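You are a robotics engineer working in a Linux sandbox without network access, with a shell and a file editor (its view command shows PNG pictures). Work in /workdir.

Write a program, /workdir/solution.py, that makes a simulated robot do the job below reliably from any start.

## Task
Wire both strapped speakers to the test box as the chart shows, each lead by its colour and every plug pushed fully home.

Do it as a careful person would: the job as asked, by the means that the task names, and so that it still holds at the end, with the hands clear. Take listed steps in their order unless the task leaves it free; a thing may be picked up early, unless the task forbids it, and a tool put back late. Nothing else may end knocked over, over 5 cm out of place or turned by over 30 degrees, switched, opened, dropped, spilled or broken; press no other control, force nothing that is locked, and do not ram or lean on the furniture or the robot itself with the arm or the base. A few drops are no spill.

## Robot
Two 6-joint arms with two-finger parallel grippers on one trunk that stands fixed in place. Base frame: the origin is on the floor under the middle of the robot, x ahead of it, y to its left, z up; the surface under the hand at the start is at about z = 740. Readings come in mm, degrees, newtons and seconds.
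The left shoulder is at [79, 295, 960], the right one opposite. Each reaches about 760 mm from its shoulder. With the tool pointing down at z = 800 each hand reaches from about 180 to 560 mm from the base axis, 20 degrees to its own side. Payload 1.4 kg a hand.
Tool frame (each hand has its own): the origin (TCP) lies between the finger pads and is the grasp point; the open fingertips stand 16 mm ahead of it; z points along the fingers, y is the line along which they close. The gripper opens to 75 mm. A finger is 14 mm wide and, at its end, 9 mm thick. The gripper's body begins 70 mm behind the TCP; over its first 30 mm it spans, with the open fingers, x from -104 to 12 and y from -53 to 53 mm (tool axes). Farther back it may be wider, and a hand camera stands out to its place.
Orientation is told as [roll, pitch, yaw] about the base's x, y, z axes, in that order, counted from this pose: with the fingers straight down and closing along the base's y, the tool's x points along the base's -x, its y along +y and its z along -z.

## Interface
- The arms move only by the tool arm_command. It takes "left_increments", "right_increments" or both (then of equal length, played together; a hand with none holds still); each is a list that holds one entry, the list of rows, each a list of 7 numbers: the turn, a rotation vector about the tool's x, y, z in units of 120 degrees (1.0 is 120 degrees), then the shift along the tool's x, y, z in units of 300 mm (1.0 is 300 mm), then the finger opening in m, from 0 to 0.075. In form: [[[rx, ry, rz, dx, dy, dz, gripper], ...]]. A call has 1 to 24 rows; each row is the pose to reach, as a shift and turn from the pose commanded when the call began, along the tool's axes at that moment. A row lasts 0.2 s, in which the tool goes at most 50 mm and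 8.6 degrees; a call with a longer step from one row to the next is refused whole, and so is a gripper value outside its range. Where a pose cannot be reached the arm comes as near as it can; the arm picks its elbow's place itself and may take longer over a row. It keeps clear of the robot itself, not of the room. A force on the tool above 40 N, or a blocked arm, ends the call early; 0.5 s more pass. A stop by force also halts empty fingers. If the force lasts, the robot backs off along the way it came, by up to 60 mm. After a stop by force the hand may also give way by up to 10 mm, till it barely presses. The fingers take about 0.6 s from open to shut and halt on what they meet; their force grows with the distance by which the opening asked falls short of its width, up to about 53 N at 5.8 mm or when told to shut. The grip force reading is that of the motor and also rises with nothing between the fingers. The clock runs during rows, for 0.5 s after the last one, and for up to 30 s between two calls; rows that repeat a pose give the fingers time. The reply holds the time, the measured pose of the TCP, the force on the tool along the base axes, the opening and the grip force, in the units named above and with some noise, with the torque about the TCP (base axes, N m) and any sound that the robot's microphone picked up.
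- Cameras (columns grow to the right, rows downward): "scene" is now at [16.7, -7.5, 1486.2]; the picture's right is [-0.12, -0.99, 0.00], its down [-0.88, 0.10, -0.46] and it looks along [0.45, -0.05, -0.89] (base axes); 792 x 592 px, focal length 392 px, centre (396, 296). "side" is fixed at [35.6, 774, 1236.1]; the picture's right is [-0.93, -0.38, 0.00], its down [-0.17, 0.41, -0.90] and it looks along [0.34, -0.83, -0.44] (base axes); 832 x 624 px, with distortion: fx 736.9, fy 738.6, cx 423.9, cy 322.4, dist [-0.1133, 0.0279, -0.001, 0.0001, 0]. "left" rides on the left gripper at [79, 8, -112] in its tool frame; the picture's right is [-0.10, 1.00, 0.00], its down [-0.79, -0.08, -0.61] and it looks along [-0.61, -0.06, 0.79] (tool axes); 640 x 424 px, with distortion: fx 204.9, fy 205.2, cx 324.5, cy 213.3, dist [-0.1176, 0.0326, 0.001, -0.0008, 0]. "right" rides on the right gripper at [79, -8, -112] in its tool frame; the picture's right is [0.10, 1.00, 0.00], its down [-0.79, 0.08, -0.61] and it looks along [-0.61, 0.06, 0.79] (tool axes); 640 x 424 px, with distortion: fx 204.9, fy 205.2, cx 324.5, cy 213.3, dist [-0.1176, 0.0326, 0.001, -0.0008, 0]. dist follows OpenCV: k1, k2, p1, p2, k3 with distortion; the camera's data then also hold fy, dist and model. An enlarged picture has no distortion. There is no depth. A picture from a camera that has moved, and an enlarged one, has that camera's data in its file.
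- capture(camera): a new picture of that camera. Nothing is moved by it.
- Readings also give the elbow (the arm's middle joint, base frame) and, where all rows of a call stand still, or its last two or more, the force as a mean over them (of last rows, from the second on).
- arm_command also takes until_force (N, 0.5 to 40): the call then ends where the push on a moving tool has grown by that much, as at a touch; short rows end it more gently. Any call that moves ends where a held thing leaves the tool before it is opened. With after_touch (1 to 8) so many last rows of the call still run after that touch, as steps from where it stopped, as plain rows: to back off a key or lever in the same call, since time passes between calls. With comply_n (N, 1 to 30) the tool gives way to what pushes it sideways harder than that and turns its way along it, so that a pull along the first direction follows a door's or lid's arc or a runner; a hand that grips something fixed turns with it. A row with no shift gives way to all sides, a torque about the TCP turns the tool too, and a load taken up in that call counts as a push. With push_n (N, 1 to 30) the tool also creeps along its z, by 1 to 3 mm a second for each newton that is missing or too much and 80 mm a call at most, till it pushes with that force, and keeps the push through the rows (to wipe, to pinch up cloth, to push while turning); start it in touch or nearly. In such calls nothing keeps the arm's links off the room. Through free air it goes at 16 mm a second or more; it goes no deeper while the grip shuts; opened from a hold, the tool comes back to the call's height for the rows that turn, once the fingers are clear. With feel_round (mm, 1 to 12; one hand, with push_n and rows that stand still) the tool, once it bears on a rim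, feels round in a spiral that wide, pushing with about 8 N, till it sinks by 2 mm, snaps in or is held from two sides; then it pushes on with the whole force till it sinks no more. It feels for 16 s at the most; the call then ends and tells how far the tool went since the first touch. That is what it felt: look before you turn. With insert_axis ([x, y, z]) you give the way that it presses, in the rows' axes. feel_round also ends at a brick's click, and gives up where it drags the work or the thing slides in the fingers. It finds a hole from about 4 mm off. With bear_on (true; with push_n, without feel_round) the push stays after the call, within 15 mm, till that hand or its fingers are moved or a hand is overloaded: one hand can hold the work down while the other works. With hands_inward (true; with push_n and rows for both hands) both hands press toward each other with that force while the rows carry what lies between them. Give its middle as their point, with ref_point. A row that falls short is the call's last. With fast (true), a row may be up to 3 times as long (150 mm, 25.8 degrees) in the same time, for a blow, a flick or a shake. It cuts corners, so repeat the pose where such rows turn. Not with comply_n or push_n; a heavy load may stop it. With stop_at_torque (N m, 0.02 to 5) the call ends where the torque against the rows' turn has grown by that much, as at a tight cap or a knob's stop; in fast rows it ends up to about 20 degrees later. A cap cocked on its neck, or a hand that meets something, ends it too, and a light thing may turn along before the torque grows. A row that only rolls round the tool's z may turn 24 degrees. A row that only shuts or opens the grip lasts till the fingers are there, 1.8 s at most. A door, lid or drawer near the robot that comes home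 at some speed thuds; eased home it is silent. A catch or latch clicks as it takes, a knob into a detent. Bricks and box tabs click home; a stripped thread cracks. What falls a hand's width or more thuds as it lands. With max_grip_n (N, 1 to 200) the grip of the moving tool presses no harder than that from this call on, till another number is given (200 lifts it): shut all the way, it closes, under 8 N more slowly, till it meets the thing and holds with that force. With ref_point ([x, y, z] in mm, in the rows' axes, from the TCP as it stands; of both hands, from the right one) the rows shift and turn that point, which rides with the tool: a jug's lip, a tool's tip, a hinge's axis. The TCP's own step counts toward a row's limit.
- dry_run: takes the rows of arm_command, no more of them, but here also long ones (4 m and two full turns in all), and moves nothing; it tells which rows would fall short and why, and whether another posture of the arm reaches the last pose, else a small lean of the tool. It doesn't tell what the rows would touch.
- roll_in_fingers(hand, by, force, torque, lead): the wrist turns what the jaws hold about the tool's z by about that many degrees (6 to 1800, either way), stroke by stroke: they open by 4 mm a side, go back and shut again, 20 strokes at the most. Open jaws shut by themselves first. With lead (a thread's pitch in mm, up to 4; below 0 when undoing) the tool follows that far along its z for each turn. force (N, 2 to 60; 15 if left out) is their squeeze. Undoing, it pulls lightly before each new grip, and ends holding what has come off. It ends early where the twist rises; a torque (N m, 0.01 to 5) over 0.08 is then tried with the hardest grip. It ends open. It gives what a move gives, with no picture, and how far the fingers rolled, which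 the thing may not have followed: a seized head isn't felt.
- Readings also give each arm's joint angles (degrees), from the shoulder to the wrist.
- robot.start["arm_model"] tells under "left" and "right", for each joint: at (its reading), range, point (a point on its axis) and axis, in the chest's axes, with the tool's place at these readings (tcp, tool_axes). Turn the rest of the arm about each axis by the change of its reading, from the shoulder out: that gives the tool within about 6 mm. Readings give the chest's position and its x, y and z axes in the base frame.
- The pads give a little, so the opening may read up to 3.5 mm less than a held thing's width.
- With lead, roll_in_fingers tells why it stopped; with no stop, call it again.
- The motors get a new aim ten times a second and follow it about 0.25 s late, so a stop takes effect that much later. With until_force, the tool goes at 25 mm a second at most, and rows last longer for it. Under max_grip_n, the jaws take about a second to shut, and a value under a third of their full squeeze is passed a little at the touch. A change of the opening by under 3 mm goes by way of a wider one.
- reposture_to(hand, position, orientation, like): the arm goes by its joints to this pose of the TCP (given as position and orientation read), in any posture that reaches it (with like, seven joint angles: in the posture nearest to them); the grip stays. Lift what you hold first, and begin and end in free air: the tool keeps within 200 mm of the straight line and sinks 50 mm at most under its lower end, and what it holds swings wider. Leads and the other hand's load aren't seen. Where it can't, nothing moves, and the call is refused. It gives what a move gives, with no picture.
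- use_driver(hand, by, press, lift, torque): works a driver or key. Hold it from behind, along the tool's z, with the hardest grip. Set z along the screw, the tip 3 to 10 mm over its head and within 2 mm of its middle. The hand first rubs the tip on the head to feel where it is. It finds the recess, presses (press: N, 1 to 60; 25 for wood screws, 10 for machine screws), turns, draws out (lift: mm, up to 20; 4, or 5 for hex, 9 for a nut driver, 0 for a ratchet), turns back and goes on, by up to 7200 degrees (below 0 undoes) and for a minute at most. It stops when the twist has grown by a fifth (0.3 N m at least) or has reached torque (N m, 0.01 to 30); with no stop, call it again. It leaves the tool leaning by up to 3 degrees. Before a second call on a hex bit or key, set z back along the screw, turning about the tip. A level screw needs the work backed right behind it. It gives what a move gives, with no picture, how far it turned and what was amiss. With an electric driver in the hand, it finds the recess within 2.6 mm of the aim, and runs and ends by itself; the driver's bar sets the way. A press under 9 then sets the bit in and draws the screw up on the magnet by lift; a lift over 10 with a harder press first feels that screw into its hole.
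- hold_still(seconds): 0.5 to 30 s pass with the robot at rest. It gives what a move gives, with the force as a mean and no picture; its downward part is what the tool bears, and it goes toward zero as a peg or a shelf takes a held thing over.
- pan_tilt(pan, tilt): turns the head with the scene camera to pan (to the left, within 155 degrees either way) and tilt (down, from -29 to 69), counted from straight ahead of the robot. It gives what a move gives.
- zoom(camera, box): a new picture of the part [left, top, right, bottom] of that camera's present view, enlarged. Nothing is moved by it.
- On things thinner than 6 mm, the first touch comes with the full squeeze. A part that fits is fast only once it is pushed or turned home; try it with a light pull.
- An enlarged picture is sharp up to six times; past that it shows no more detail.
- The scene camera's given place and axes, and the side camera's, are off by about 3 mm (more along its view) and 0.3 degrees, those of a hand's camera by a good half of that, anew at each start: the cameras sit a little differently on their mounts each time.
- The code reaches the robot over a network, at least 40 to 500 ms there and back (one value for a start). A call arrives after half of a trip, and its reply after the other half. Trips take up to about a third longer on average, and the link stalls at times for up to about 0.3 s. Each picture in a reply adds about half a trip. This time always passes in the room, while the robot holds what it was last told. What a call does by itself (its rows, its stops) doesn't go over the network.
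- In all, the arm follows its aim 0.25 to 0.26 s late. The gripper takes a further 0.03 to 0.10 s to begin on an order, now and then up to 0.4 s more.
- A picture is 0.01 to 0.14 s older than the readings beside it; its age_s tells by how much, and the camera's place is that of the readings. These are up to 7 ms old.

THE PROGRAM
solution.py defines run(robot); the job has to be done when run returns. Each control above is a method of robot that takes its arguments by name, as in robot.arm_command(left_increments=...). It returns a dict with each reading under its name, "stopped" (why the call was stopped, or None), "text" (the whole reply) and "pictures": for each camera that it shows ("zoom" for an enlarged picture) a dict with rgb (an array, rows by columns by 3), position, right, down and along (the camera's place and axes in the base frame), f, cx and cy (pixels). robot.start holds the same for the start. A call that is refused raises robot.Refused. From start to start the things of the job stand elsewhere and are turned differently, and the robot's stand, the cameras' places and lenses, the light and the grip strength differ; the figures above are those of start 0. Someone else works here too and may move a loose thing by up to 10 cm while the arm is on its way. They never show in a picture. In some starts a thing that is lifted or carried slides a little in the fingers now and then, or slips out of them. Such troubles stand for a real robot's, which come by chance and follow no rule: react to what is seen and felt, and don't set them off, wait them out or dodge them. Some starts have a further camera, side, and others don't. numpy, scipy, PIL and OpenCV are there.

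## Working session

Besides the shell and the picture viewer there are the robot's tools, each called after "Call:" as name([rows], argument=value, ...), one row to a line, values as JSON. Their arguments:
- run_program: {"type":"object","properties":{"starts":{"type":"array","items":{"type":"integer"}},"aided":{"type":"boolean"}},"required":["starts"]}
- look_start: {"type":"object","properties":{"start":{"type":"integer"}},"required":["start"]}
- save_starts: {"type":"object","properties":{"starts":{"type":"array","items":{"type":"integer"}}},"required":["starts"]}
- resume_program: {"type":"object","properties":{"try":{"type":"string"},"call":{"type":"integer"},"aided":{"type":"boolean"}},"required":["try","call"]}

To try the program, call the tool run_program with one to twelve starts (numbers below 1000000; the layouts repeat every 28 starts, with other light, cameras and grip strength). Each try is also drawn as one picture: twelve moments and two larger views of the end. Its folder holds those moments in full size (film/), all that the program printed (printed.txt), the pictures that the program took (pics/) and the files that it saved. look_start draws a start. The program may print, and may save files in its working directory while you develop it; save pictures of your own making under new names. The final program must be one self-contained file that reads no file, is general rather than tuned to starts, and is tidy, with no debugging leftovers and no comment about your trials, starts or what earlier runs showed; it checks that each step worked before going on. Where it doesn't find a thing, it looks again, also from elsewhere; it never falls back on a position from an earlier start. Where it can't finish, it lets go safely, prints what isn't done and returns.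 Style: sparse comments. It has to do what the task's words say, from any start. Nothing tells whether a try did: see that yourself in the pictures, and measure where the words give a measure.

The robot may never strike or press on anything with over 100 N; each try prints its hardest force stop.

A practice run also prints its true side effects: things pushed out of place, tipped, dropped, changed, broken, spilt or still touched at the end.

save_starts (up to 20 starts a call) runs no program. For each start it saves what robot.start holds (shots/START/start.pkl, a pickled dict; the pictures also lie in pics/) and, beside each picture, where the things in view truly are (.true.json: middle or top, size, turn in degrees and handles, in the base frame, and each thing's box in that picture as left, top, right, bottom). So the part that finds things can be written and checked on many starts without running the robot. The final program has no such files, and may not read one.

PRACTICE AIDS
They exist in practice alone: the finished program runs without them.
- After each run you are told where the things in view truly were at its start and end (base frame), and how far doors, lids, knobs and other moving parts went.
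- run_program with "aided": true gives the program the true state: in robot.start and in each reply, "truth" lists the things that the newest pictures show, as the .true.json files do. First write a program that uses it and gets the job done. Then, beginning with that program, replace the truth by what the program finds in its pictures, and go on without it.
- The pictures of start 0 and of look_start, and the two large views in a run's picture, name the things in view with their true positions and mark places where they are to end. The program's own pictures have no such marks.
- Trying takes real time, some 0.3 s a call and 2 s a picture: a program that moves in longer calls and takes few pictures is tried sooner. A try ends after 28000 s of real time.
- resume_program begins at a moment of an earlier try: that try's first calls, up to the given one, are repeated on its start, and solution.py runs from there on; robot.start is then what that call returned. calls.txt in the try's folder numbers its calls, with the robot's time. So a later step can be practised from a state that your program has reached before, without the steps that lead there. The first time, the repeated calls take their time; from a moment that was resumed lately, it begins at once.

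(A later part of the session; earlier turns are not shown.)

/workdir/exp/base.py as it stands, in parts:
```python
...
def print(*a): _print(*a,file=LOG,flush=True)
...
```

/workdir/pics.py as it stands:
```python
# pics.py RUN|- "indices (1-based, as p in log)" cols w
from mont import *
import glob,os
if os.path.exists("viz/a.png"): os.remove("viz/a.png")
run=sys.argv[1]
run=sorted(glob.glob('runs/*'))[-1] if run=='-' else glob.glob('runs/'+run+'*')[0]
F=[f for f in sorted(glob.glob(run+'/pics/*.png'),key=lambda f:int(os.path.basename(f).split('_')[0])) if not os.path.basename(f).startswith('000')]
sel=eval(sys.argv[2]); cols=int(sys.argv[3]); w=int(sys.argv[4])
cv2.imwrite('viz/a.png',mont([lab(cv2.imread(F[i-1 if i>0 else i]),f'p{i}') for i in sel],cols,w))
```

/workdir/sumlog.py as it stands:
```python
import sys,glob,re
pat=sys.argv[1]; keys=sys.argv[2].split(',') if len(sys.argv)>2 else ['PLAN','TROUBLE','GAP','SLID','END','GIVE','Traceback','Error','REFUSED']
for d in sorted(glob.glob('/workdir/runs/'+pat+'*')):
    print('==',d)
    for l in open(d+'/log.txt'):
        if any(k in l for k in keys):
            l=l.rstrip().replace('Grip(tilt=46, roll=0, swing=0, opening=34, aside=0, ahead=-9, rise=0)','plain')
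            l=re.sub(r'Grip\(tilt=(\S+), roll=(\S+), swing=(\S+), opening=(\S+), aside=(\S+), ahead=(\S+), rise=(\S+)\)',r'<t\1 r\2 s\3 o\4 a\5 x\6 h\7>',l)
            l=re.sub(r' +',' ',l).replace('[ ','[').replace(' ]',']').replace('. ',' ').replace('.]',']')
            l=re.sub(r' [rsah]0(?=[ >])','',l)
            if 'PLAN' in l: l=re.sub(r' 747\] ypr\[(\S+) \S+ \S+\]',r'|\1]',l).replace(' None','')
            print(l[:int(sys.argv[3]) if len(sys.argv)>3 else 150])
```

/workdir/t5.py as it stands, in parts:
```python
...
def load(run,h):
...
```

```bash
cd /workdir; python sumlog.py 019 PLAN,TROUBLE,END,GIVE,REFUSED,Traceback 170 | awk '/^==/{p=0} /start(29|31|35|41|45|49|51)$/{p=1} p' | cut -c1-170
```

```text
== /workdir/runs/019_start29
[50 p16] PLAN blue [381.5 115|-58.7] left plain 2
[85 p26] PLAN yellow [324 -29.3|83.3] right plain 7
[127 p36] PLAN blue [345.8 88.4|-53.8] left plain [368.3 40|-15]
[148 p41] PLAN yellow [280.3 -24.3|84.2] right <t46 o25 x-9 h5> 9
[185 p51] PLAN blue [373.8 34.3|-37.1] right plain 8
[227 p63] PLAN red [272 -58|-116.5] left <t46 o25 x-9 h5> 5
[267 p73] PLAN red [241.9 -36.2|-145] left <t46 o34 x-9 h5> 1
[308 p84] PLAN green [235.9 -63.2|142.4] right <t46 o25 x-9 h5> 4
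[377 p95] PLAN green [199 -33.3|108.3] right <t46 r9 o34 x-2> [338.3 0|15]
[381 p96] TROUBLE the right arm was stopped: out of reach
[448 p98] PLAN green [199 -33.3|108.3] right <t46 r9 o34 x-9> [323.3 260|60]
[452 p99] TROUBLE the right arm was stopped: out of reach
[562 p101] PLAN green [199 -33.3|108.3] right <t46 r9 o25 x-9> [323.3 260|60]
[566 p102] TROUBLE the right arm was stopped: out of reach
[632 p104] PLAN green [199 -33.3|108.3] right <t46 r9 o25 x-2> [338.3 0|15]
[636 p105] TROUBLE the right arm was stopped: out of reach
[736 p107] PLAN green [199 -33.3|108.4] right <t46 r9 o34 x-2> [338.3 0|15]
[740 p108] TROUBLE the right arm was stopped: out of reach
[741 p108] REFUSED reposture_to it found no way there; nothing moved
[741 p108] GIVE UP it found no way there; nothing moved
[741 p108] END real 1271 cpu 106 sim 740.6
== /workdir/runs/019_start31
[53 p16] PLAN blue [386.1 60.8|-113.9] left <t0 o34 x-2> [293.2 120|75]
[66 p19] TROUBLE the left arm was stopped: out of reach
[83 p21] PLAN blue [345.8 78.5|-113] left plain 2
[121 p31] PLAN yellow [343 -112|74.5] right plain 7
[164 p42] PLAN yellow [386.3 -122.9|94.7] right <t23 o25 x-9> [338.2 -20|90]
[185 p47] PLAN yellow [339.9 -21.4|90] right plain 9
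[225 p59] PLAN green [269.9 -76.3|97.3] right plain 4
[270 p69] PLAN blue [262.9 151|-162] left <t23 r-9 s20 o34 x-2> [293.2 240|90]
[281 p72] TROUBLE the left arm was stopped: out of reach
[327 p74] PLAN blue [287.3 219.6|-45.3] left <t23 o34 x-2> [353.2 120|30]
[349 p79] PLAN blue [369.1 113.2|0.1] right <t46 o25 x-9> 8
[391 p90] PLAN green [235.5 -9.5|40.7] right <t0 o34 x-9> [308.2 100|45]
[401 p93] TROUBLE the fingers don't get down to the green plug
[413 p95] PLAN red [233 169.5|67.1] right <t23 o34 x-2> [308.2 160|60]
[437 p101] PLAN red [308.9 157.6|-112.1] left plain 1
[476 p111] PLAN green [241 -19.5|29.3] right <t0 o25 x-2 h5> [308.2 -200|-60]
[496 p116] PLAN green [306 -203.8|-63.2] left <t46 o25 x-9> 0
[675 p138] END real 1481 cpu 117 sim None
== /workdir/runs/019_start35
[54 p16] PLAN blue [367.6 -11.3|-123.8] left <t0 o34 x-2> [298.8 80|60]
[85 p21] PLAN blue [331.1 13.1|-123.7] left <t46 o34 x-2> [298.8 60|-90]
[107 p26] PLAN blue [291.3 64|-126.6] left plain 2
[153 p38] PLAN blue [259.6 162.6|-158.3] left <t0 o25 x-9> [253.8 260|90]
[166 p41] TROUBLE the left arm was stopped: out of reach
[186 p43] PLAN blue [296.4 100.1|-121.6] left <t46 o25 x-9> [358.8 0|15]
[218 p50] PLAN blue [381.6 12.9|-52.4] left <t23 o25 x-2 h5> [358.8 -40|-30]
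[242 p55] PLAN blue [353.2 -38.2|-52.9] left plain [358.8 20|15]
[263 p60] PLAN blue [362.4 20.6|-24.5] right <t46 o25 x-9 h5> 8
[334 p77] PLAN yellow [288.9 -57.4|75.7] right plain 7
[371 p87] PLAN green [261.4 -165|102.4] right <t46 o34 x-9 h5> 4
[388 p93] TROUBLE the right arm was stopped: stopped in row 9 (right hand): the arm was blocked; the commanded pose is now the measured one
[406 p95] PLAN green [366.6 -101.8|42.6] right plain 4
[445 p105] PLAN red [255 -1.6|-107.4] left <t46 o34 x-9 h5> 5
[486 p117] PLAN yellow [261.3 -51|66.2] right plain 9
[543 p132] PLAN green [178.6 -156.6|76.2] right <t0 o75 a-24 x7 h5> [328.8 140|-30]
[546 p133] TROUBLE the right arm was stopped: out of reach
[548 p133] REFUSED arm_command 0.0751 is not a number from 0 to 0.075
[548 p133] GIVE UP 0.0751 is not a number from 0 to 0.075
[548 p133] END real 1426 cpu 126 sim 740.3
== /workdir/runs/019_start41
[53 p16] PLAN blue [377.9 44.2|-105.6] left <t0 o34 x-2> [315 180|60]
[74 p21] PLAN blue [335.4 55.2|-105.2] left plain 2
[111 p31] PLAN red [271 147.7|-100] left <t46 o25 x-9 h5> 1
[146 p41] PLAN green [330.4 -111|99.4] right <t46 o25 x-9> 4
[190 p51] PLAN blue [301.1 124.8|-62.9] left plain [345 160|15]
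[204 p55] TROUBLE the left arm was stopped: out of reach
[205 p55] REFUSED reposture_to it found no way there; nothing moved
[205 p55] GIVE UP it found no way there; nothing moved
[205 p55] END real 571 cpu 53 sim 298.5
== /workdir/runs/019_start45
[50 p16] PLAN yellow [402 -34.1|57.5] right plain 7
[90 p27] PLAN yellow [360 -18.3|58.6] right <t46 o25 x-9> 9
[125 p37] PLAN blue [366 204.7|-98.2] left plain 2
[170 p48] PLAN blue [410.4 198.4|-102.1] left <t46 r9 s20 o34 x-2> [365.5 40|30]
[189 p53] PLAN red [297.3 41.3|-54.4] left plain 5
[203 p58] TROUBLE the fingers shut to 5.5 mm, not on the red plug
[211 p60] PLAN blue [359.4 5.2|-27.5] right plain 8
[288 p76] PLAN red [296.2 6.2|166.7] right <t0 o25 x-2> [290.5 120|90]
[312 p81] GIVE UP the right arm was stopped: stopped in row 7 (right hand): the force on the tool passed its limit at 40 N (the readings are from after the stop); the com
[312 p81] END real 837 cpu 64 sim 416.4
== /workdir/runs/019_start49
[52 p16] PLAN yellow [512.2 93|108.5] left <t46 r9 s180 o34 x-2> [390.2 20|90]
[79 p23] PLAN yellow [470.1 79.6|109] right <t46 r-9 o34 x-2> [330.2 0|90]
[105 p29] PLAN blue [453.6 178.5|-123.8] left <t0 o34 x-2> [465.2 20|-90]
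[122 p32] GIVE UP the left arm was stopped: stopped in row 11 (left hand): the force on the tool passed its limit at 48 N (the readings are from after the stop); the comm
[122 p32] END real 345 cpu 42 sim 205.6
== /workdir/runs/019_start51
[49 p16] PLAN blue [480.6 113.4|-78.4] left plain 2
[88 p27] PLAN yellow [440 -11.5|76.4] right plain 7
[139 p37] PLAN blue [437.7 104.3|-78.3] left plain [455.3 40|15]
[160 p42] PLAN blue [456.2 38.1|-6.6] right plain 8
[198 p52] PLAN red [359.9 268.6|-97.3] left <t23 o20 x-34 h0.0> [425.3 260|-75]
[222 p56] PLAN red [423.5 261|-75.1] left plain 1
[260 p66] PLAN red [335.9 267.5|-86.1] left plain 5
[297 p76] PLAN yellow [397.1 0.5|68.9] right plain 9
[343 p86] PLAN green [352.4 -82.3|68.7] right <t46 o13 x-34 h0.0> [410.3 -20|15]
[366 p90] PLAN green [412.3 -24.9|17.4] left plain 4
[406 p100] PLAN green [311 -48.8|3.6] left <t23 o34 x-2> [320.3 100|45]
[427 p105] PLAN green [314.9 103.8|44.9] left plain 0
[475 p117] GIVE UP the left arm was stopped: out of reach
[475 p117] END real 1123 cpu 92 sim 642.0
```

```bash
cd /workdir; show(){ awk -v a=$2 -v b=$3 '{n=substr($1,2)+0} n>=a && n<=b' runs/019_start$1/log.txt | sed -E 's/ +/ /g' | cut -c1-${4:-330}; }; echo 29; show 29 377 383; echo 31; show 31 60 68;  show 31 276 283; echo 35; show 35 162 168; show 35 543 548; echo 41; show 41 200 205; echo 45; show 45 300 312; echo 49; show 49 110 122; echo 51; show 51 466 475
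```

```text
29
[377 p95] PLAN green [199. -33.3 747. ] ypr[108.3 -0. -0. ] right Grip(tilt=46, roll=9, swing=0, opening=34, aside=0, ahead=-2, rise=0) None [338.3 0. 747. ] ypr[15. -0. 0.]
[378 p95] mv r [228.9 -43.6 877.9] ypr[98.9 45.4 13. ] lag [ 0.56 -0.51 0.78 -1.05 0.58 0.55] F [0.8, -0.2, 0.3] w 33.6 
[379 p95] mv r [203.5 -42.7 862.6] ypr[99. 45.3 12.8] lag [ 0.14 -0.33 0.51 -0.56 0.29 0.02] F [5.3, 1.4, 1.5] w 33.6 
[380 p96] plug [3.4 3.4 2.6] ypr[0.2 1.5 0.9] 0.99 0.93
[381 p96] mv r [203.6 -42.6 862.5] ypr[99.1 45.4 12.7] lag [ 0. -0. 0. -0. 0. 0.] F [2.8, 0.6, 0.9] w 33.6 right hand out of reach, approached as far as the arm can: row 1 (row 1: the arm would meet the robot's body; short by 27.0 mm and 1.0 degrees)
[381 p96] TROUBLE the right arm was stopped: out of reach
[382 p96] mv r [203.7 -42.8 862.4] ypr[99.1 45.4 12.8] lag [ 0.09 -0.12 0.1 -0.18 0.1 0.2 ] F [0.4, -1.3, 0.4] w 33.6 relax 
[383 p96] mv r [203.7 -42.7 862.4] ypr[99.1 45.4 12.8] lag [ 0.08 -0.13 0.11 -0.16 0.09 0.18] F [0.8, -0.2, -0.3] w 33.6 
31
[60 p18] mv l [384.4 61.8 771.3] ypr[-113.3 -0.2 -0.3] lag [ 0.06 -0.98 -0.78 0.52 -0.16 0.05] F [-0.6, 1.3, -2.7] w 34.2 
[61 p18] mv l [388.2 57.1 762. ] ypr[-113.3 0.4 0.9] lag [ 0.19 1.15 0.16 -0.03 -0.23 0.33] F [1.9, -1.2, 3.0] w 34.2 
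[62 p19] plug low [-1.24 -2.29 -2.74] [-1.4 -1.7 -2. ] ypr[ 0. 1.4 -0.8] 1.0
[63 p19] mv l [385.3 59.3 760.9] ypr[-113.2 0.2 0.2] lag [ 0.15 1.1 -0.08 -0.46 -0.2 0.22] F [-0.6, 2.5, 2.6] w 12.4 
[64 p19] mv l [369. 59.5 820.2] ypr[-113.4 0.3 0.3] lag [ 0.32 -0.8 0.07 1.12 -0.13 0.61] F [5.2, -4.5, -1.7] w 12.4 
[65 p19] mv l [282.6 172.2 824.4] ypr[-156.4 -0.3 -1.9] lag [-0.53 -0.68 0.42 -0.28 0.54 -0.22] F [4.5, -5.0, -1.9] w 12.4 
[66 p19] mv l [256.9 206.4 826.6] ypr[-155. -1.5 -2.2] lag [-0. 0. -0. 0. -0. -0.] F [1.8, -3.5, -0.5] w 12.4 left hand out of reach, approached as far as the arm can: row 6 (row 6: the arm would meet the robot's body; short by 4.0 mm and 0.0 degrees)
[66 p19] TROUBLE the left arm was stopped: out of reach
[67 p19] mv l [256.5 205.6 826.3] ypr[-155.1 -1.5 -2.1] lag [-0.21 0.01 -0.09 0.17 0.05 -0.11] F [-0.5, 0.9, -0.6] w 12.4 relax 
[68 p19] mv l [256.5 205.7 826.3] ypr[-155.1 -1.5 -2.1] lag [-0.19 0.02 -0.1 0.17 0.05 -0.09] F [-0.2, 0.7, -0.5] w 12.4 
[276 p71] mv l [259.4 148.6 779.2] ypr[-140.1 22.7 -9.9] lag [ 0.18 0.68 0.43 -0.92 -0.13 -0.35] F [-0.9, 0.1, 2.6] w 33.6 
[277 p71] mv l [260.5 147.4 764.3] ypr[-140.2 22.6 -9.6] lag [-0.44 0.75 0.51 -0.88 -0.2 -0.5 ] F [1.5, 0.2, 4.4] w 33.6 
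[278 p72] plug low [-0.35 -1.33 0.12] [-0.7 -1.4 0.5] ypr[ 0.3 -5.4 -1.6] 0.85
[279 p72] mv l [260.5 149.2 763.9] ypr[-139.9 22.8 -9.8] lag [-0.02 0.62 0.48 -1.05 -0.12 -0.26] F [-0.3, -1.2, 3.4] w 12.6 
[280 p72] mv l [260.3 149.4 822. ] ypr[-140. 22.8 -9.8] lag [-0.04 -0.7 -0.58 0.63 -0.14 -0.18] F [-1.2, 0.6, -4.3] w 12.6 
[281 p72] mv l [243.7 309.3 856.2] ypr[-155.7 -17.6 -21.5] lag [-0. -0. 0. -0. -0. -0.] F [2.3, -4.4, -0.2] w 12.6 left hand out of reach, approached as far as the arm can: row 23 (row 23: the arm would meet the robot's body; short by 10.0 mm and 3.0 degrees)
[281 p72] TROUBLE the left arm was stopped: out of reach
[282 p72] mv l [243.8 308.5 856.7] ypr[-155.8 -17.6 -21.4] lag [-0.19 0.12 0.09 -0.16 0.06 -0.06] F [-0.5, 1.0, 0.9] w 12.6 relax 
[283 p72] mv l [243.7 308.8 856.7] ypr[-155.8 -17.6 -21.4] lag [-0.12 0.2 0.03 -0.15 0.05 0.02] F [0.2, 0.4, 1.5] w 12.6 
35
[162 p40] mv l [267.8 161.9 758.7] ypr[-159. 0.1 -0.2] lag [ 0.07 1.24 0.33 -1.36 0.14 -0.27] F [-1.0, 0.9, 4.0] w 25.8 
[163 p41] plug low [-0.95 1.15 -0.6 ] [-1.5 1.2 0.2] ypr[-1.9 1.1 0.3] 1.0
[164 p41] mv l [267.8 161.9 758.7] ypr[-159.2 0.1 -0.2] lag [ 0.08 1.26 0.3 -1.35 0.14 -0.06] F [-0.2, -0.1, 3.4] w 12.7 
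[165 p41] mv l [267.2 162.6 822.4] ypr[-159.2 0.2 -0.3] lag [ 0.14 -0.62 -0.56 0.42 0.18 0.01] F [2.8, 0.1, -4.7] w 12.7 
[166 p41] mv l [246.5 231.3 825.3] ypr[-150.2 -1.2 -0.1] lag [-0. 0. -0. 0. -0. -0.] F [3.2, -4.3, -1.4] w 12.7 left hand out of reach, approached as far as the arm can: row 9 (row 9: the arm would meet the robot's body; short by 5.0 mm and 1.0 degrees)
[166 p41] TROUBLE the left arm was stopped: out of reach
[167 p41] mv l [246.6 230.9 825.2] ypr[-150.2 -1.2 -0. ] lag [-0.1 -0.09 0.04 0.05 0. -0.1 ] F [-0.7, -0.3, 0.7] w 12.7 relax 
[168 p41] mv l [246.6 230.5 825.3] ypr[-150.3 -1.2 -0. ] lag [-0.2 -0.1 0.08 0.02 0. -0.1 ] F [-0.8, 0.8, -0.8] w 12.7 
[543 p132] PLAN green [ 178.6 -156.6 747. ] ypr[76.2 -0. -0. ] right Grip(tilt=0, roll=0, swing=0, opening=75, aside=-24, ahead=7, rise=5) None [328.8 140. 747. ] ypr[-30. -0. 0.]
[544 p132] mv r [ 203.3 -155.4 862.7] ypr[76.3 0.2 0.5] lag [ 0.49 -0.55 0.53 -0.62 0.29 0.69] F [3.9, 2.3, 1.5] w 75.1 
[545 p133] plug [-1.2 -4.2 0.1] ypr[ 0.8 -0.2 0.9] 1.0 0.89
[546 p133] mv r [ 203.5 -155.2 854.5] ypr[76.2 0.8 0.1] lag [ 0. 0. -0. 0. 0. 0.] F [-0.3, -0.6, 2.3] w 75.1 right hand out of reach, approached as far as the arm can: row 1 (row 1: the arm would meet the robot's body; short by 15.0 mm and 1.0 degrees)
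[546 p133] TROUBLE the right arm was stopped: out of reach
[547 p133] mv r [ 203.4 -155.3 854.7] ypr[76.2 0.8 0.2] lag [ 0.06 0.02 0.04 -0.1 0.09 0.06] F [-0.5, -0.5, 0.5] w 75.1 relax 
[548 p133] REFUSED arm_command 0.0751 is not a number from 0 to 0.075
[548 p133] GIVE UP 0.0751 is not a number from 0 to 0.075
[548 p133] END real 1426 cpu 126 sim 740.3
41
[200 p54] mv l [292.2 142.1 758.3] ypr[-60.7 45.9 -0.8] lag [ 0.37 1.29 0.21 -2.01 0.12 0.36] F [-1.5, 3.8, 10.7] w 33.4 
[201 p55] plug low [0.96 0.71 0.41] [1.5 0.4 0.4] ypr[ 0. -0.5 4. ] 0.88
[202 p55] mv l [292.5 142. 758.3] ypr[-60.6 46. -0.7] lag [ 0.32 1.21 0.11 -1.62 -0.01 0.16] F [-1.2, 1.8, 7.9] w 12.4 
[203 p55] mv l [291.9 140.2 822.4] ypr[-61. 46.1 -0.6] lag [-0.02 -0.88 -0.48 0.84 0.06 0.17] F [-1.1, 1.7, -4.5] w 12.4 
[204 p55] mv l [311.5 150.6 821.3] ypr[-15.6 45.8 -0.2] lag [-0. 0. 0. -0. -0. -0.] F [-1.5, 4.3, 0.6] w 12.4 left hand out of reach, approached as far as the arm can: row 9 (row 9: the arm would meet the robot's body; short by 2.0 mm and 3.0 degrees)
[204 p55] TROUBLE the left arm was stopped: out of reach
[205 p55] REFUSED reposture_to it found no way there; nothing moved
[205 p55] GIVE UP it found no way there; nothing moved
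[205 p55] END real 571 cpu 53 sim 298.5
45
[300 p80] plug low [ 1.05 2.64 -5.1 ] [ 0.2 3. -6.1] ypr[ 0.8 -0.5 1.6] 0.23
[301 p80] mv r [306.8 7.8 762.6] ypr[172.3 -0.4 -0.5] lag [-0.46 2.97 0.64 -0.87 -0.34 -0.36] F [-5.2, -7.3, 11.8] w 24.3 
[302 p80] mv r [307.3 8.5 764.3] ypr[172.3 -0.3 -0.6] lag [ 0.04 0.18 0.18 -0.27 0.04 0.04] F [0.1, 0.9, -0.3] w 24.4 relax 
[303 p81] plug low [ 0.7 3.57 -6.39] [ 0.6 3.2 -7.7] ypr[ 0.7 -0.8 1.1] 0.25
[304 p81] mv r [307.6 10.2 764.3] ypr[172.3 -0.5 -0.9] lag [-0.09 0.11 0.23 0.1 -0.02 -0.07] F [0.7, -0.8, 0.4] w 12.7 
[305 p81] mv r [306.4 6.2 818.5] ypr[172.3 -0.2 -0. ] lag [ 0.07 -1.06 -0.77 0.24 -0.02 0.06] F [0.3, -0.5, -3.5] w 12.7 
[306 p81] mv r [291.1 116.7 783.9] ypr[90.1 0.2 -0.2] lag [ 0.26 1.37 -0.53 0.05 -0.42 0.48] F [1.8, 3.2, 2.0] w 12.7 
[307 p81] mv r [289.4 115.1 765.1] ypr[89.8 -0.4 0.2] lag [ 0.26 1.44 -0.13 -0.37 -0.41 0.31] F [0.5, 0.8, 2.8] w 12.7 
[308 p81] mv r [289.6 115. 765. ] ypr[89.9 -0.5 0.2] lag [ 0.27 1.52 -0.58 -0.86 -0.42 -0.36] F [-6.5, -15.8, 4.4] w 12.7 
[309 p81] mv r [289.6 115.4 764.9] ypr[89.9 -0.6 0.3] lag [ 0.28 1.35 0.16 -2.11 -0.41 -0.43] F [-4.0, -9.7, 2.8] w 12.7 
[310 p81] mv r [290.3 117.7 764.2] ypr[90. -0.2 0. ] lag [ 0.21 1.21 0.37 -1.69 -0.5 -0.41] F [-3.8, -9.2, 2.7] w 25.7 
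[311 p81] mv r [291.7 115.3 840.2] ypr[90.1 -0.4 0.4] lag [ 0.21 0.36 -1.49 1.17 -0.3 -0.02] F [-5.8, -10.2, -1.2] w 25.7 
[312 p81] mv r [280.5 91. 779.5] ypr[88.6 -3.4 1.5] lag [-0. 0. -0. 0. -0. 0.] F [2.0, 3.8, 0.9] w 25.7 stopped in row 7 (right hand): the force on the tool passed its limit at 40 N (the readings are from after the stop); the commanded pose is now the measured one 
[312 p81] GIVE UP the right arm was stopped: stopped in row 7 (right hand): the force on the tool passed its limit at 40 N (the readings are from after the stop); the commanded pose is now the measured one
[312 p81] END real 837 cpu 64 sim 416.4
49
[110 p31] plug [-1.3 -0.3 -0. ] ypr[ 0.3 1.1 -0.2] 1.0 0.89
[111 p31] mv l [457. 180.1 770.3] ypr[-123.3 -0. 0.1] lag [ 0.05 0.74 0.52 -0.64 0.02 0.32] F [1.3, -0.6, 4.2] w 33.7 
[112 p31] mv l [455.4 178.4 757. ] ypr[-123.3 -0. 0.2] lag [-0.08 1.08 0. -0.26 -0.09 0.14] F [-3.2, 3.0, 4.0] w 33.7 
[113 p32] plug low [-1.45 0.81 0.61] [-1. 1. 0.6] ypr[-0.2 0.6 -0.4] 1.0
[114 p32] mv l [455.4 179.3 756.7] ypr[-123.3 -0. 0.1] lag [ 0.03 1.02 0.04 -0.33 -0.11 0.15] F [-2.2, 1.4, 4.4] w 12.7 
[115 p32] mv l [453.9 179.9 818.5] ypr[-123.3 -0.1 -0.2] lag [ 0.01 -0.97 -0.95 1.01 -0.18 0.13] F [-0.6, 0.6, -2.6] w 12.7 
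[116 p32] mv l [465.5 20.7 777.1] ypr[-90.1 0.4 -0. ] lag [ 0.34 1.1 0.06 -0.33 -0.02 0.5 ] F [2.1, -1.2, 2.3] w 12.7 
[117 p32] mv l [462.3 21.5 759.1] ypr[-89.7 -0.5 -0.4] lag [ 0.18 1.03 0.34 -0.87 0.19 0.02] F [-4.7, 4.0, 1.5] w 12.7 
[118 p32] mv l [463.6 22.5 758.9] ypr[-89.8 -0.3 -0.5] lag [-0.11 1.06 0.62 -1.69 -0.3 -0.44] F [2.0, -0.7, 4.1] w 12.7 
[119 p32] mv l [463.4 21.6 758.7] ypr[-90. -0.4 -0.3] lag [ 0.12 1.29 0.81 -2.6 -0.22 -0.55] F [7.3, -5.5, 5.3] w 12.7 
[120 p32] mv l [463.7 20.8 758.6] ypr[-90. -0.3 -0.2] lag [ 0.08 1.23 0.91 -2.51 -0.2 -0.59] F [4.3, -3.1, 5.3] w 25.3 
[121 p32] mv l [465.6 22.6 838.5] ypr[-90.3 -0.1 -0.1] lag [-0.01 -0.34 -1.21 0.76 -0.37 -0.13] F [-7.9, 5.8, -2.1] w 25.8 
[122 p32] mv l [444.6 40.1 774.5] ypr[-88.1 -7. -3.8] lag [ 0. 0. -0. 0. 0. 0.] F [-2.2, 0.7, 5.2] w 25.8 stopped in row 11 (left hand): the force on the tool passed its limit at 48 N (the readings are from after the stop); the commanded pose is now the measured one 
[122 p32] GIVE UP the left arm was stopped: stopped in row 11 (left hand): the force on the tool passed its limit at 48 N (the readings are from after the stop); the commanded pose is now the measured one
[122 p32] END real 345 cpu 42 sim 205.6
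51
[466 p117] mv l [496.4 396. 796.9] ypr[ 0.7 47.6 -0.3] lag [ 0.4 0.68 -0.6 0.57 0.71 0.26] F [-5.1, -0.3, 1.2] w 12.6 
[466 p117] tip [2.52 0.76 0.52]
[467 p117] mv l [497.7 394.7 796.3] ypr[ 0.4 47.5 -0. ] lag [ 0.27 0.71 -0.68 0.59 0.54 0.45] F [-5.0, 0.3, 1.6] w 12.6 
[467 p117] tip [ 3.82 -0.61 -0.15]
[468 p117] mv l [498.6 394.3 797.3] ypr[ 0.6 47.6 -0.1] lag [ 0.27 0.5 -1.23 -2.35 -0.17 0.34] F [-5.8, -0.7, -0.2] w 12.6 
[468 p117] push 2.5 [ 4.73 -0.79 0.94] 
[469 p117] mv l [500.2 394. 797.2] ypr[ 0.6 47.7 -0.1] lag [ 0.24 -0. -1.74 -4.92 -0.87 0.19] F [-7.4, -0.2, 0.1] w 12.6 
[469 p117] push 5 [ 6.33 -1.11 0.93] 
[470 p117] mv l [500.7 394.4 797.7] ypr[ 0.5 47.8 -0.1] lag [ 0.38 -0.3 -2.54 -7.35 -1.36 0.22] F [-8.4, -2.4, 0.6] w 12.6 
[470 p117] push 7.5 [ 6.93 -0.78 1.5 ] 
[471 p117] mv l [510.7 394.7 798. ] ypr[ 0.5 46.9 -0.4] lag [ 0.08 -2.24 1.6 -11.14 -1.45 0.14] F [-15.5, -2.4, 2.6] w 12.6 {'push_n': 8, 'insert_axis': [-0.5321174392557418, 0.012930219164990415, 0.8465718163701511]} heard: snap
[471 p117] push 8 [16.72 -0.87 1.12] snap
[472 p117] mv l [508. 396.4 797.3] ypr[ 0.9 46.6 -0.5] lag [ 0.2 -0.1 0.19 -0.38 -0.1 -0.09] F [1.1, -0.7, 1.8] w 12.6 relax 
[473 p117] mv l [507.8 395.2 797. ] ypr[ 0.9 46.5 -0.5] lag [ 0.02 -0.09 0.15 -0.42 -0.24 -0.2 ] F [2.6, 0.8, 0.0] w 26.4 
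[474 p117] mv l [470.3 396. 865.4] ypr[ 1. 47.1 -0.3] lag [-0.25 -1.11 0.3 1.63 -0.67 -0.54] F [5.8, 0.8, -2.5] w 26.4 
[475 p117] mv l [ 259.6 447.6 1016.5] ypr[-0. 0.1 -0.7] lag [-0. 0. -0. 0. -0. -0.] F [-2.2, -2.1, -2.4] w 26.4 left hand out of reach, approached as far as the arm can: row 10 (row 10: joint 4 at its end (1 is at the shoulder); short by 5.0 mm and 1.0 degrees)
[475 p117] GIVE UP the left arm was stopped: out of reach
[475 p117] END real 1123 cpu 92 sim 642.0
```

```bash
cd /workdir; cat > t18.py <<'E'
import pickle,sys,numpy as np
np.set_printoptions(precision=1,suppress=True,linewidth=200)
run,a,b=sys.argv[1],int(sys.argv[2]),int(sys.argv[3])
st,log,moves=pickle.load(open(f'runs/{run}/rec.pkl','rb'))
for i in range(a,b+1):
    n,k,o=log[i-1]
    if isinstance(o,str): print(i,n,k,o); continue
    side='left' if 'left_increments' in k or k.get('hand')=='left' else 'right'
    if n in('arm_command','reposture_to'):
        print(i,n,side,'q',o[side+'_joint angles'],'p',o[side+'_position'],'elbow',o[side+'_elbow'],'t',o['time_s'],o['stopped'])
        if len(sys.argv)>4 and n=='arm_command' and i==b: print(np.array(k[side+'_increments'][0])*[120,120,120,300,300,300,1000]); print(o['text'][:1500])
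E
python t18.py 019_start45 305 312 r; python t18.py 019_start49 119 122 r; python -c "
import pickle
st,log,moves=pickle.load(open('/workdir/runs/019_start45/rec.pkl','rb'))
print(st['arm_model'])"; ls runs/019_start45 runs/019_start45/film
```

```text
305 arm_command right q [59.1, 30.2, 0.0, 104.7, 42.9, 90.8, -114.8] p [299.6, 18.2, 818.4] elbow [135.5, -170.6, 1184.9] t 403.5 None
306 arm_command right q [65.0, 68.0, 0.0, 43.7, 66.0, 90.7, -26.8] p [284.9, 130.1, 783.1] elbow [168.5, -60.0, 1057.7] t 407.6 None
307 arm_command right q [65.0, 69.7, 0.0, 44.7, 64.0, 90.6, -26.4] p [283.2, 128.6, 764.2] elbow [172.5, -57.2, 1050.6] t 409.0 None
308 arm_command right q [65.0, 69.8, 0.0, 44.4, 64.2, 90.7, -26.5] p [283.4, 128.5, 764.0] elbow [173.9, -57.5, 1048.5] t 409.9 None
309 arm_command right q [65.0, 70.2, 0.0, 43.8, 64.6, 90.6, -26.5] p [283.4, 128.9, 763.9] elbow [169.4, -58.7, 1049.7] t 410.8 None
310 arm_command right q [65.1, 70.2, 0.0, 43.7, 64.1, 90.7, -26.4] p [284.1, 131.2, 763.3] elbow [173.1, -56.9, 1047.1] t 412.4 None
311 arm_command right q [64.7, 68.0, 0.0, 30.9, 79.6, 90.4, -26.9] p [285.3, 128.3, 839.2] elbow [175.3, -58.4, 1059.9] t 413.7 None
312 arm_command right q [64.7, 64.2, 0.0, 52.9, 64.4, 90.6, -25.4] p [274.4, 104.1, 777.8] elbow [168.8, -68.8, 1077.3] t 416.4 stopped in row 7 (right hand): the force on the tool passed its limit at 40 N (the readings are from after the stop); the commanded pose is now the measured one
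[[   2.    -3.9   -0.1  -14.6   -7.5  -25.1   25.7]
 [   5.6  -11.1   -0.1  -34.9  -18.1  -50.6   25.7]
 [   3.4   -6.3    0.6  -13.5   -9.1  -11.3   25.7]
 [   1.1   -1.6    1.4    7.9   -0.    28.    25.7]
 [  -1.1    3.2    2.2   29.3    9.    67.3   25.7]
 [  -3.4    8.     2.9   50.7   18.1  106.6   25.7]
 [  -5.6   12.8    3.7   72.1   27.1  145.9   25.7]
 [  -7.8   17.6    4.5   93.5   36.1  185.2   25.7]
 [ -10.1   22.4    5.2  114.9   45.2  224.5   25.7]
 [ -12.3   27.2    6.   136.3   54.2  263.8   25.7]
 [ -12.1   27.3   11.   143.1   45.5  263.4   25.7]
 [ -11.9   27.4   16.1  151.    35.6  263.1   25.7]
 [ -11.9   27.5   21.2  160.4   24.3  262.8   25.7]
 [ -12.    27.6   26.2  171.8   11.6  262.5   25.7]
 [ -12.3   27.6   31.2  185.5   -2.5  262.3   25.7]
 [ -12.7   27.5   36.3  202.3  -17.9  262.    25.7]
 [ -13.4   27.4   41.3  222.9  -34.4  261.7   25.7]
 [ -14.3   27.1   46.3  248.   -51.4  261.4   25.7]
 [ -15.5   26.6   50.8  278.8  -68.5  260.9   25.7]
 [ -16.9   25.9   55.9  315.1  -83.8  260.3   25.7]
 [ -18.6   25.    61.   357.6  -95.9  259.5   25.7]
 [ -19.5   24.3   63.5  381.7  -99.5  259.    25.7]
 [ -20.5   23.7   66.1  405.8 -103.1  258.5   25.7]
 [ -21.5   22.8   68.7  432.1 -103.2  258.    25.7]]
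time_s: 416.4
left_position: [253.5, 456.9, 1023.3]
left_orientation: [0.9, 0.4, -0.1]
left_ft_force: [1.0, 0.2, 0.7]
left_ft_torque: [0.01, -0.02, 0.01]
left_width: 15.4
left_gripper_force: 0.1
left_joint angles: [-32.9, 3.3, 0.0, 91.4, 85.2, 91.0, -33.0]
left_elbow: [88.2, 317.2, 1224.2]
right_position: [274.4, 104.1, 777.8]
right_orientation: [0.1, 1.7, 90.1]
right_ft_force: [2.0, 3.8, 0.9]
right_ft_torque: [0.02, 0.04, 0.02]
right_width: 25.7
right_gripper_force: 0.1
right_joint angles: [64.7, 64.2, 0.0, 52.9, 64.4, 90.6, -25.4]
right_elbow: [168.8, -68.8, 1077.3]
right joints allow a turn about the tool's z of: [150.0, -90.0]
chest position: [0.1, -0.0, 960.1]
chest axes: [[1.0, 0.0, 0.0], [0.0, 1.0, 0.0], [0.0, 0.0, 1.0]]
head pan, tilt: [0.0, 60.1]
stops so far: 1, the hardest at 40 N
stopped in row 7 (right hand): the force on the tool passed its limit at 40 N (the readings are from after the stop); the commanded pose is now the measured one
119 arm_command left q [38.0, 69.5, 0.0, 46.8, 63.6, 88.7, -53.6] p [463.8, 25.2, 756.2] elbow [270.9, 135.7, 1052.0] t 198.2 None
120 arm_command left q [38.0, 69.5, 0.0, 46.9, 63.5, 88.7, -53.6] p [464.1, 24.4, 756.1] elbow [270.9, 135.7, 1052.0] t 199.9 None
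121 arm_command left q [37.7, 65.9, 0.0, 35.7, 78.0, 88.6, -54.2] p [466.1, 26.2, 836.0] elbow [263.5, 140.8, 1066.4] t 201.5 None
122 arm_command left q [38.4, 70.3, 0.0, 43.4, 73.3, 91.4, -50.9] p [444.6, 43.8, 771.3] elbow [271.4, 134.6, 1048.9] t 205.6 stopped in row 11 (left hand): the force on the tool passed its limit at 48 N (the readings are from after the stop); the commanded pose is now the measured one
[[   0.8    0.5   -0.     0.7   -2.2  -23.    25.7]
 [  -4.4   -3.     0.2  -12.8   16.5  -30.8   25.7]
 [  -9.6   -6.5    0.5  -26.4   35.2  -38.6   25.7]
 [  -5.5   -3.5   -0.4  -11.    17.7    0.5   25.7]
 [  -1.3   -0.5   -1.4    4.4    0.2   39.7   25.7]
 [   2.8    2.5   -2.3   19.8  -17.4   78.8   25.7]
 [   7.     5.4   -3.2   35.2  -34.9  117.9   25.7]
 [  11.1    8.4   -4.2   50.6  -52.4  157.    25.7]
 [  15.2   11.4   -5.1   66.   -69.9  196.1   25.7]
 [  19.4   14.4   -6.    81.4  -87.5  235.2   25.7]
 [  23.5   17.3   -6.9   96.8 -105.   274.3   25.7]
 [  23.3   17.6  -12.   106.7 -101.6  273.1   25.7]
 [  23.2   17.8  -17.1  117.9  -97.7  271.8   25.7]
 [  23.    18.   -22.2  130.6  -93.4  270.6   25.7]
 [  22.9   18.1  -27.3  144.8  -88.7  269.4   25.7]
 [  22.9   18.2  -32.3  161.   -83.9  268.2   25.7]
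 [  22.8   18.3  -37.3  179.4  -79.1  266.9   25.7]
 [  23.    18.1  -42.3  199.6  -74.9  265.8   25.7]
 [  23.4   17.7  -47.4  222.   -71.5  264.7   25.7]
 [  23.8   17.2  -52.5  247.   -69.2  263.6   25.7]
 [  24.4   16.5  -57.5  274.7  -68.5  262.4   25.7]
 [  25.    15.7  -62.6  305.   -70.2  261.2   25.7]
 [  25.7   14.5  -67.2  337.9  -74.8  260.1   25.7]
 [  26.5   13.2  -72.2  372.4  -83.1  259.    25.7]]
time_s: 205.6
left_position: [444.6, 43.8, 771.3]
left_orientation: [-4.5, 5.5, -89.6]
left_ft_force: [-2.2, 0.7, 5.2]
left_ft_torque: [0.13, -0.04, 0.04]
left_width: 25.8
left_gripper_force: 0.1
left_joint angles: [38.4, 70.3, 0.0, 43.4, 73.3, 91.4, -50.9]
left_elbow: [271.4, 134.6, 1048.9]
right_position: [262.0, -446.7, 1016.1]
right_orientation: [0.8, -0.4, 0.1]
right_ft_force: [0.3, 0.3, 0.6]
right_ft_torque: [-0.03, 0.0, 0.0]
right_width: 25.6
right_gripper_force: 0.1
right_joint angles: [-31.3, 3.6, 0.0, 92.5, 83.9, 89.1, -31.4]
right_elbow: [90.1, -320.2, 1222.2]
left joints allow a turn about the tool's z of: [60.0, -170.0]
chest position: [0.2, 0.3, 960.0]
chest axes: [[1.0, 0.0001, 0.0], [-0.0001, 1.0, -0.0001], [0.0, 0.0001, 1.0]]
head pan, tilt: [0.0, 60.0]
stops so far: 1, the hardest at 48 N
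stopped in row 11 (left hand): the force on the tool passed its limit at 48 N (the readings are from after the stop); the commanded pose is now the measured one
{'left': {'at': [28.08, 10.51, 0.0, 88.96, 79.87, 90.43, 27.95], 'range': [[-148.0, 173.0], [-88.0, 118.0], [0.0, 0.0], [2.0, 175.0], [-88.0, 88.0], [2.0, 178.0], [-118.0, 118.0]], 'point': [[60.0, 300.0, -40.9], [77.6, 290.6, 0.0], [77.6, 290.6, 0.0], [120.1, 267.9, 259.6], [342.0, 149.5, 278.5], [377.6, 130.5, 204.9], [343.3, 149.2, 169.2]], 'axis': [[0.0, 0.0, -1.0], [0.4708, 0.8823, 0.0], [0.0, 0.0, 0.0], [0.4708, 0.8823, 0.0], [0.4708, 0.8823, 0.0], [0.8822, -0.4707, 0.0115], [-0.0137, -0.0012, 0.9999]], 'slides': [False, False, False, False, False, False, False], 'tcp': [301.1, 149.4, 37.6], 'tool_axes': [[-0.9999, 0.0022, -0.0137], [0.0022, 1.0, 0.0012], [0.0137, 0.0012, -0.9999]]}, 'right': {'at': [40.57, 9.42, 0.0, 90.26, 79.77, 90.41, 40.36], 'range': [[-148.0, 173.0], [-88.0, 118.0], [0.0, 0.0], [2.0, 175.0], [-88.0, 88.0], [2.0, 178.0], [-118.0, 118.0]], 'point': [[60.0, -300.0, -40.9], [75.2, -287.0, 0.0], [75.2, -287.0, 0.0], [108.0, -258.9, 260.4], [299.1, -95.2, 278.4], [329.6, -69.1, 204.8], [300.1, -94.8, 169.1]], 'axis': [[0.0, 0.0, 1.0], [-0.6504, 0.7596, 0.0], [0.0, 0.0, 0.0], [-0.6504, 0.7596, 0.0], [-0.6504, 0.7596, 0.0], [-0.7595, -0.6504, -0.0095], [0.0119, 0.0007, -0.9999]], 'slides': [False, False, False, False, False, False, False], 'tcp': [257.6, -94.8, 37.6], 'tool_axes': [[-0.9999, -0.0037, -0.0119], [-0.0037, 1.0, 0.0007], [0.0119, 0.0007, -0.9999]]}}
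runs/019_start45:
calls.txt
film
film.png
log.txt
pics
printed.txt
rec.pkl
solution.py

runs/019_start45/film:
00_0s.png
01_19s.png
02_38s.png
03_62s.png
04_86s.png
05_118s.png
06_140s.png
07_184s.png
08_233s.png
09_288s.png
10_340s.png
11_417s.png
```

```bash
cd /workdir; sed -E 's/ +/ /g' runs/019_start38/log.txt | grep -v ' mv ' | head -70 | cut -c1-230
```

```text
[9 p6] bench [498.6 44.6 787.5] ypr[ 0.1 -0. 0. ] [ 297.87 241.9 120. 75. 30. -30. -75. -120. -249.99 -310.06] [-1.13 -0.11 1.66] {0: 'green', 1: 'red', 2: 'blue', 4: 'green', 5: 'red', 7: 'yellow', 8: 'blue', 9: 'yellow'}
[12 p7] sockets [4, 2]
[12 p7] learn 2 cost 0.4 step 0.4 0.03 [ 0.1 -0.2 -0. 0.2 0.3 -0.9 0. -0. -0. 0. 0. -0. -0. 0.1 -0.2 -0. -0. 0. -0.4 0.4 0.7 -0. -0. ]
[15 p8] sockets [5, 4, 3, 2]
[15 p8] learn 4 cost 1.0 step 0.8 0.1 [-0. -0.1 -0.1 0.3 0.4 -0.7 -0. 0. 0. 0. 0.1 0. 0.8 -0. -0.8 0. 0. 0. 0.6 0. 1.2 0. -0. ]
[18 p9] sockets [9, 5, 4, 8, 6, 7, 1, 0, 3, 2]
[18 p9] learn 10 cost 3.0 step 1.9 0.15 [-0. -0. 0.1 -0.1 0.5 -0.9 -0. 0. 0. 0. -0. -0.2 0.9 0.9 -1.7 -0. -0. 0. -0.6 -1. 2.1 0.1 -0. ]
[21 p10] sockets [5, 4, 1, 0, 3, 2]
[21 p10] learn 6 cost 1.4 step 0.7 0.2 [-0. -0.3 0.4 -0.1 0.5 -0.9 0. -0. 0. 0. -0.1 0. 0.6 0.7 -1.7 -0. -0.1 0. 0.9 -1.8 2.8 0.2 -0. ]
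[25 p11] sockets [4, 5]
[25 p11] learn 2 cost 26.1 step 13.2 1.06 [ 0.2 -1.7 1.2 2.5 -3.4 -1.5 0. -0. 0. 0. -0.1 -0. 1.1 -1.5 -1.4 -0.1 0. -0. -6. -6.3 2.9 -0.3 0.1]
[28 p12] sockets [5, 6]
[28 p12] learn 2 cost 45.8 step 40.9 0.52 [ 0.5 1.9 -0.7 -1.1 -3.4 -2. 0. 0. -0. -0. -0.1 0. -1.7 -3. 2.5 -0.2 0. -0. 1.5 -0.5 -4.9 0.8 -0.1]
[31 p13] sockets [8, 5, 6, 3]
[31 p13] learn 4 cost 64.1 step 51.1 1.09 [ 0.3 2.4 -1.6 0.8 -1.4 -0.1 -0.1 -0. -0.1 -0.1 0.2 0.3 2.9 5.1 1.7 0. 0.1 -0.1 8.5 11.9 -4.8 0.4 -0.1]
[34 p14] sockets [8, 6]
[34 p14] learn 2 cost 147.4 step 31.6 13.37 [ 0.7 1.1 -0.7 2.8 -1.6 1. 0.2 0.1 0. 0. -0.5 0.1 3.1 5. 2.6 -0. -0. -0. 18.7 17.1 -8.5 -0. -0.1]
[47 p14] served {0: ['left'], 1: ['left'], 2: ['left', 'right'], 4: ['left', 'right'], 5: ['left', 'right'], 7: ['right', 'left'], 8: ['right'], 9: ['right']}
[49 p16] SURVEY seated [] home [] r(267,10|-71) r(308,26|-70) y(372,-39|56) y(409,-62|58) g(268,-110|114) g(306,-99|95) b(385,150|-54) b(349,123|-54)
[50 p16] way 0.15 Grip(tilt=46, roll=0, swing=0, opening=34, aside=0, ahead=-9, rise=0) left
[50 p16] PLAN blue [384.5 149.5 747. ] ypr[-53.7 -0. 0. ] left Grip(tilt=46, roll=0, swing=0, opening=34, aside=0, ahead=-9, rise=0) 2 None
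[52 p17] plug [ 1.6 -0.1 -2. ] ypr[ 0.3 -0. -0.4] 1.0 0.93
[54 p18] plug [ 0.9 1.8 -0.7] ypr[ 0.3 -0.8 -1. ] 1.0 0.96
[59 p19] plug low [0.1 1.55 1.07] [0.7 1.6 1. ] ypr[-0.2 -0.7 -0.9] 0.92
[63 p20] sockets [8, 7, 6, 4, 0, 1, 5, 3]
[63 p20] learn 8 cost 2.2 step 1.1 0.2 [ 0.1 -0.1 0.8 -0.6 0.5 -0.9 -0. -0. 0. 0. 0. -0.1 0.5 0.7 -1.8 -0. -0.1 0. 1.6 -1.4 4.2 0.2 -0. ]
[65 p21] sockets [8, 7, 6, 5, 1, 0, 4]
[65 p21] learn 7 cost 13.9 step 12.2 0.29 [ 0.1 -0.2 0.7 -0.6 0.6 -0.9 0.1 0. 0. 0. -0.1 -0.2 0.7 0.7 -1.8 -0. -0.1 0. 1.1 -1.4 3.3 0.2 -0. ]
[66 p22] disc (array([-0. , 0.9 , 0.58]), np.float64(8.099415702121348))
[69 p23] sockets [7, 6, 5, 0, 1, 3, 4]
[69 p23] learn 7 cost 1.8 step 0.8 0.2 [ 0.1 -0.3 0.7 -0.6 0.6 -0.9 0.1 0. -0. -0. -0. -0.1 0.7 0.7 -1.8 -0. -0.1 0. 1.1 -1.3 3.3 0.2 0. ]
[70 p24] held [ 0.2 -0.9 1. ] ypr[-0.2 -1.3 -0.2] 0.62
[73 p24] tip [-1.66 -0.11 -0.46]
[74 p24] tip [ 2.15 0.95 -0.22]
[75 p24] tip [ 2.61 0.6 -1.06]
[76 p24] push 2.5 [4.77 0.4 0.42] 
[77 p24] push 5 [6.09 0.43 0.87] 
[78 p24] push 7.5 [7.89 0.36 1.04] 
[79 p24] push 8 [17.1 0.23 1.17] snap
[85 p26] SURVEY seated [2] home [2] r(267,10|-71) r(308,26|-71) y(409,-62|58) y(372,-39|56) g(268,-110|114) g(306,-99|95) b(349,121|-46)
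[86 p26] way 0.15 Grip(tilt=46, roll=0, swing=0, opening=34, aside=0, ahead=-9, rise=0) right
[86 p26] PLAN yellow [409.4 -62.5 747. ] ypr[57.7 -0. -0. ] right Grip(tilt=46, roll=0, swing=0, opening=34, aside=0, ahead=-9, rise=0) 7 None
[88 p27] plug [0. 0. 0.] ypr[ 0. -0. 0.] 0.0 0.0
[88 p27] TROUBLE the yellow plug isn't where it was
[94 p29] SURVEY seated [2] home [2] r(308,26|-70) r(267,10|-71) y(409,-62|58) y(372,-39|56) g(268,-110|114) g(306,-99|95) b(349,121|-46)
[95 p29] way 0.92 Grip(tilt=46, roll=0, swing=0, opening=34, aside=0, ahead=-2, rise=0) right
[98 p29] PLAN yellow [409.4 -62.4 747. ] ypr[57.8 -0. -0. ] right Grip(tilt=46, roll=0, swing=0, opening=34, aside=0, ahead=-2, rise=0) None [ 413.6 -140. 747. ] ypr[30. -0. 0.]
[100 p30] plug [0. 0. 0.] ypr[ 0. -0. 0.] 0.0 0.0
[100 p30] TROUBLE the yellow plug isn't where it was
[106 p32] SURVEY seated [2] home [2] r(267,10|-71) r(308,26|-71) y(409,-62|58) y(372,-39|56) g(306,-99|95) g(268,-110|114) b(349,121|-46)
[107 p32] way 0.15 Grip(tilt=46, roll=0, swing=0, opening=34, aside=0, ahead=-9, rise=0) left
[107 p32] PLAN red [308.2 25.6 747. ] ypr[-70.5 -0. 0. ] left Grip(tilt=46, roll=0, swing=0, opening=34, aside=0, ahead=-9, rise=0) 5 None
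[109 p33] plug [1.9 0.2 0.2] ypr[ 0.2 0.6 -1. ] 0.98 0.93
[111 p34] plug [-0.7 1. 0.6] ypr[ 0.3 -0.3 -1. ] 1.0 0.96
[114 p35] plug low [1.59 1.3 0.84] [1.3 1.5 1. ] ypr[ 0.4 0.1 -0.1] 0.92
[116 p36] plug low [-0.93 0.48 0.14] [-0.5 0.2 0.2] ypr[ 0.1 -0.4 -0.5] 0.92
[120 p37] sockets [9, 1, 8, 4, 6, 3, 7]
[120 p37] learn 7 cost 4.6 step 4.2 0.1 [-0.2 -0.6 0.9 -0.7 0.3 -1.1 -0.1 0.1 0. 0. -0. -0.1 0.6 0.5 -1.8 -0. -0.1 0. 2.3 -3. 5.2 0.6 -0. ]
[122 p38] sockets [9, 1, 5, 3, 4, 7, 8]
[122 p38] learn 7 cost 19.0 step 16.1 0.28 [-0.2 -0.6 0.8 -0.7 0.4 -1.1 0.1 0. -0. -0. -0.2 -0.1 0.7 0.5 -1.9 0. -0.1 0. 1.3 -2.8 4.3 0.6 0. ]
[123 p39] disc (array([-0. , 0.7 , 0.54]), np.float64(7.750978211473776))
[126 p40] sockets [9, 7, 8, 4, 3, 1, 6]
[126 p40] learn 7 cost 4.0 step 3.0 0.14 [-0.1 -0.5 0.7 -0.6 0.4 -1. 0.2 0. -0. 0. 0. -0.1 0.5 0.5 -2. -0. -0.1 0. 1.1 -2.5 4.4 0.6 -0. ]
[127 p41] held [-0.9 -0.5 0.2] ypr[-0.6 -0.6 -0.2] 0.67
[132 p41] tip [-2.16 0.25 0.03]
[133 p41] tip [ 3.28 -1.14 1.78]
[134 p41] tip [ 3.22 -0.51 0.29]
[135 p41] push 2.5 [4.62 0.02 0.64] 
[136 p41] push 5 [6.42 0.44 0.89] 
[137 p41] push 7.5 [7.95 0.89 1.61] 
```

```bash
cd /workdir; python pics.py 019_start38 "[7,8,9,10,11,12,13,14]" 4 480; cat dv.py; cat t17.py
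```

```text
import glob as _g
for _f in sorted(_g.glob('/workdir/src/[a-y]_*.py')): exec(compile(open(_f).read(),_f,'exec'))
import pickle,glob,time,sys,os,json
from mont import mont,lab,plot
np.set_printoptions(precision=2,suppress=True,linewidth=200)
def drawplug(v,pose,colour=None,size=300):
    pts,n=plug_outline(v,pose); px=v.project(pose(pts)); c=px.mean(0); r=np.abs(px-c).max()*1.4; k=size/2/r
    im=cv2.warpAffine(v.rgb[:,:,::-1].astype(np.uint8),np.array([[k,0,size/2-k*c[0]],[0,k,size/2-k*c[1]]]),(size,size),flags=cv2.INTER_CUBIC)
    for q in (px-c)*k+size/2: cv2.circle(im,tuple(int(round(a*16)) for a in q),12,(255,255,255),-1,cv2.LINE_AA,4)
    return im
if os.path.exists('viz/a.png'): os.remove('viz/a.png')
def rundir(run): return sorted(glob.glob('runs/*'))[-1] if run=='-' else sorted(glob.glob('runs/'+run+'*'))[0]
def picfiles(d): return [f for f in sorted(glob.glob(d+'/pics/*.png'),key=lambda f:int(os.path.basename(f).split('_')[0])) if not os.path.basename(f).startswith('000')]
def getpic(f):
    j=json.load(open(f[:-4]+'.json')); j['rgb']=cv2.imread(f)[:,:,::-1].copy(); return j
def view_of(run,i): return View(getpic(picfiles(rundir(run))[i-1]))
exec(open('dv.py').read())
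import re
def note(*a): print(*a)
def pstr(P): return '(%.0f,%.0f|%.0f)'%(*P.p[:2],heading(P.R[:,0]))
class Fake:
    def __init__(s,n): s.start=pickle.load(open(f'shots/{n}/start.pkl','rb'))
    def dry_run(s,**k): return {'text':''}
def bench_of(run):
    l=[l for l in open(rundir(run)+'/log.txt') if '] bench' in l][0]
    a=[np.array(x.split(),float) for x in re.findall(r'\[([-\d\. ]+)\]',l.split('bench')[1])]
    return Bench(Pose(a[0],frame(a[1][0])),a[2]), (a[3] if len(a)>3 else np.zeros(3))
def job(run,k,least=0.5):
    J=Wiring(Fake(0)); J.bench,e=bench_of(run)
    J.chart={0: 'green', 1: 'red', 2: 'blue', 4: 'green', 5: 'red', 7: 'yellow', 8: 'blue', 9: 'yellow'}
    J.served={i:J.servers(i) for i in J.chart}
    V=[view_of(run,k-1),view_of(run,k)]
    for v in V: v.pose=v.pose.shifted(e)
    t=time.time(); J.survey(V,least); J.V=V
    return J
if __name__=='__main__':
  for a in sys.argv[1:]:
    run,k=a.split(':'); J=job(run,int(k),0.3); t=time.time(); p=J.choose()
    if p: print('  ->',p.colour,pstr(p.plug),p.arm.side,p.grip,p.socket,p.spot and pstr(p.spot),'%.0fs'%(time.time()-t))
```

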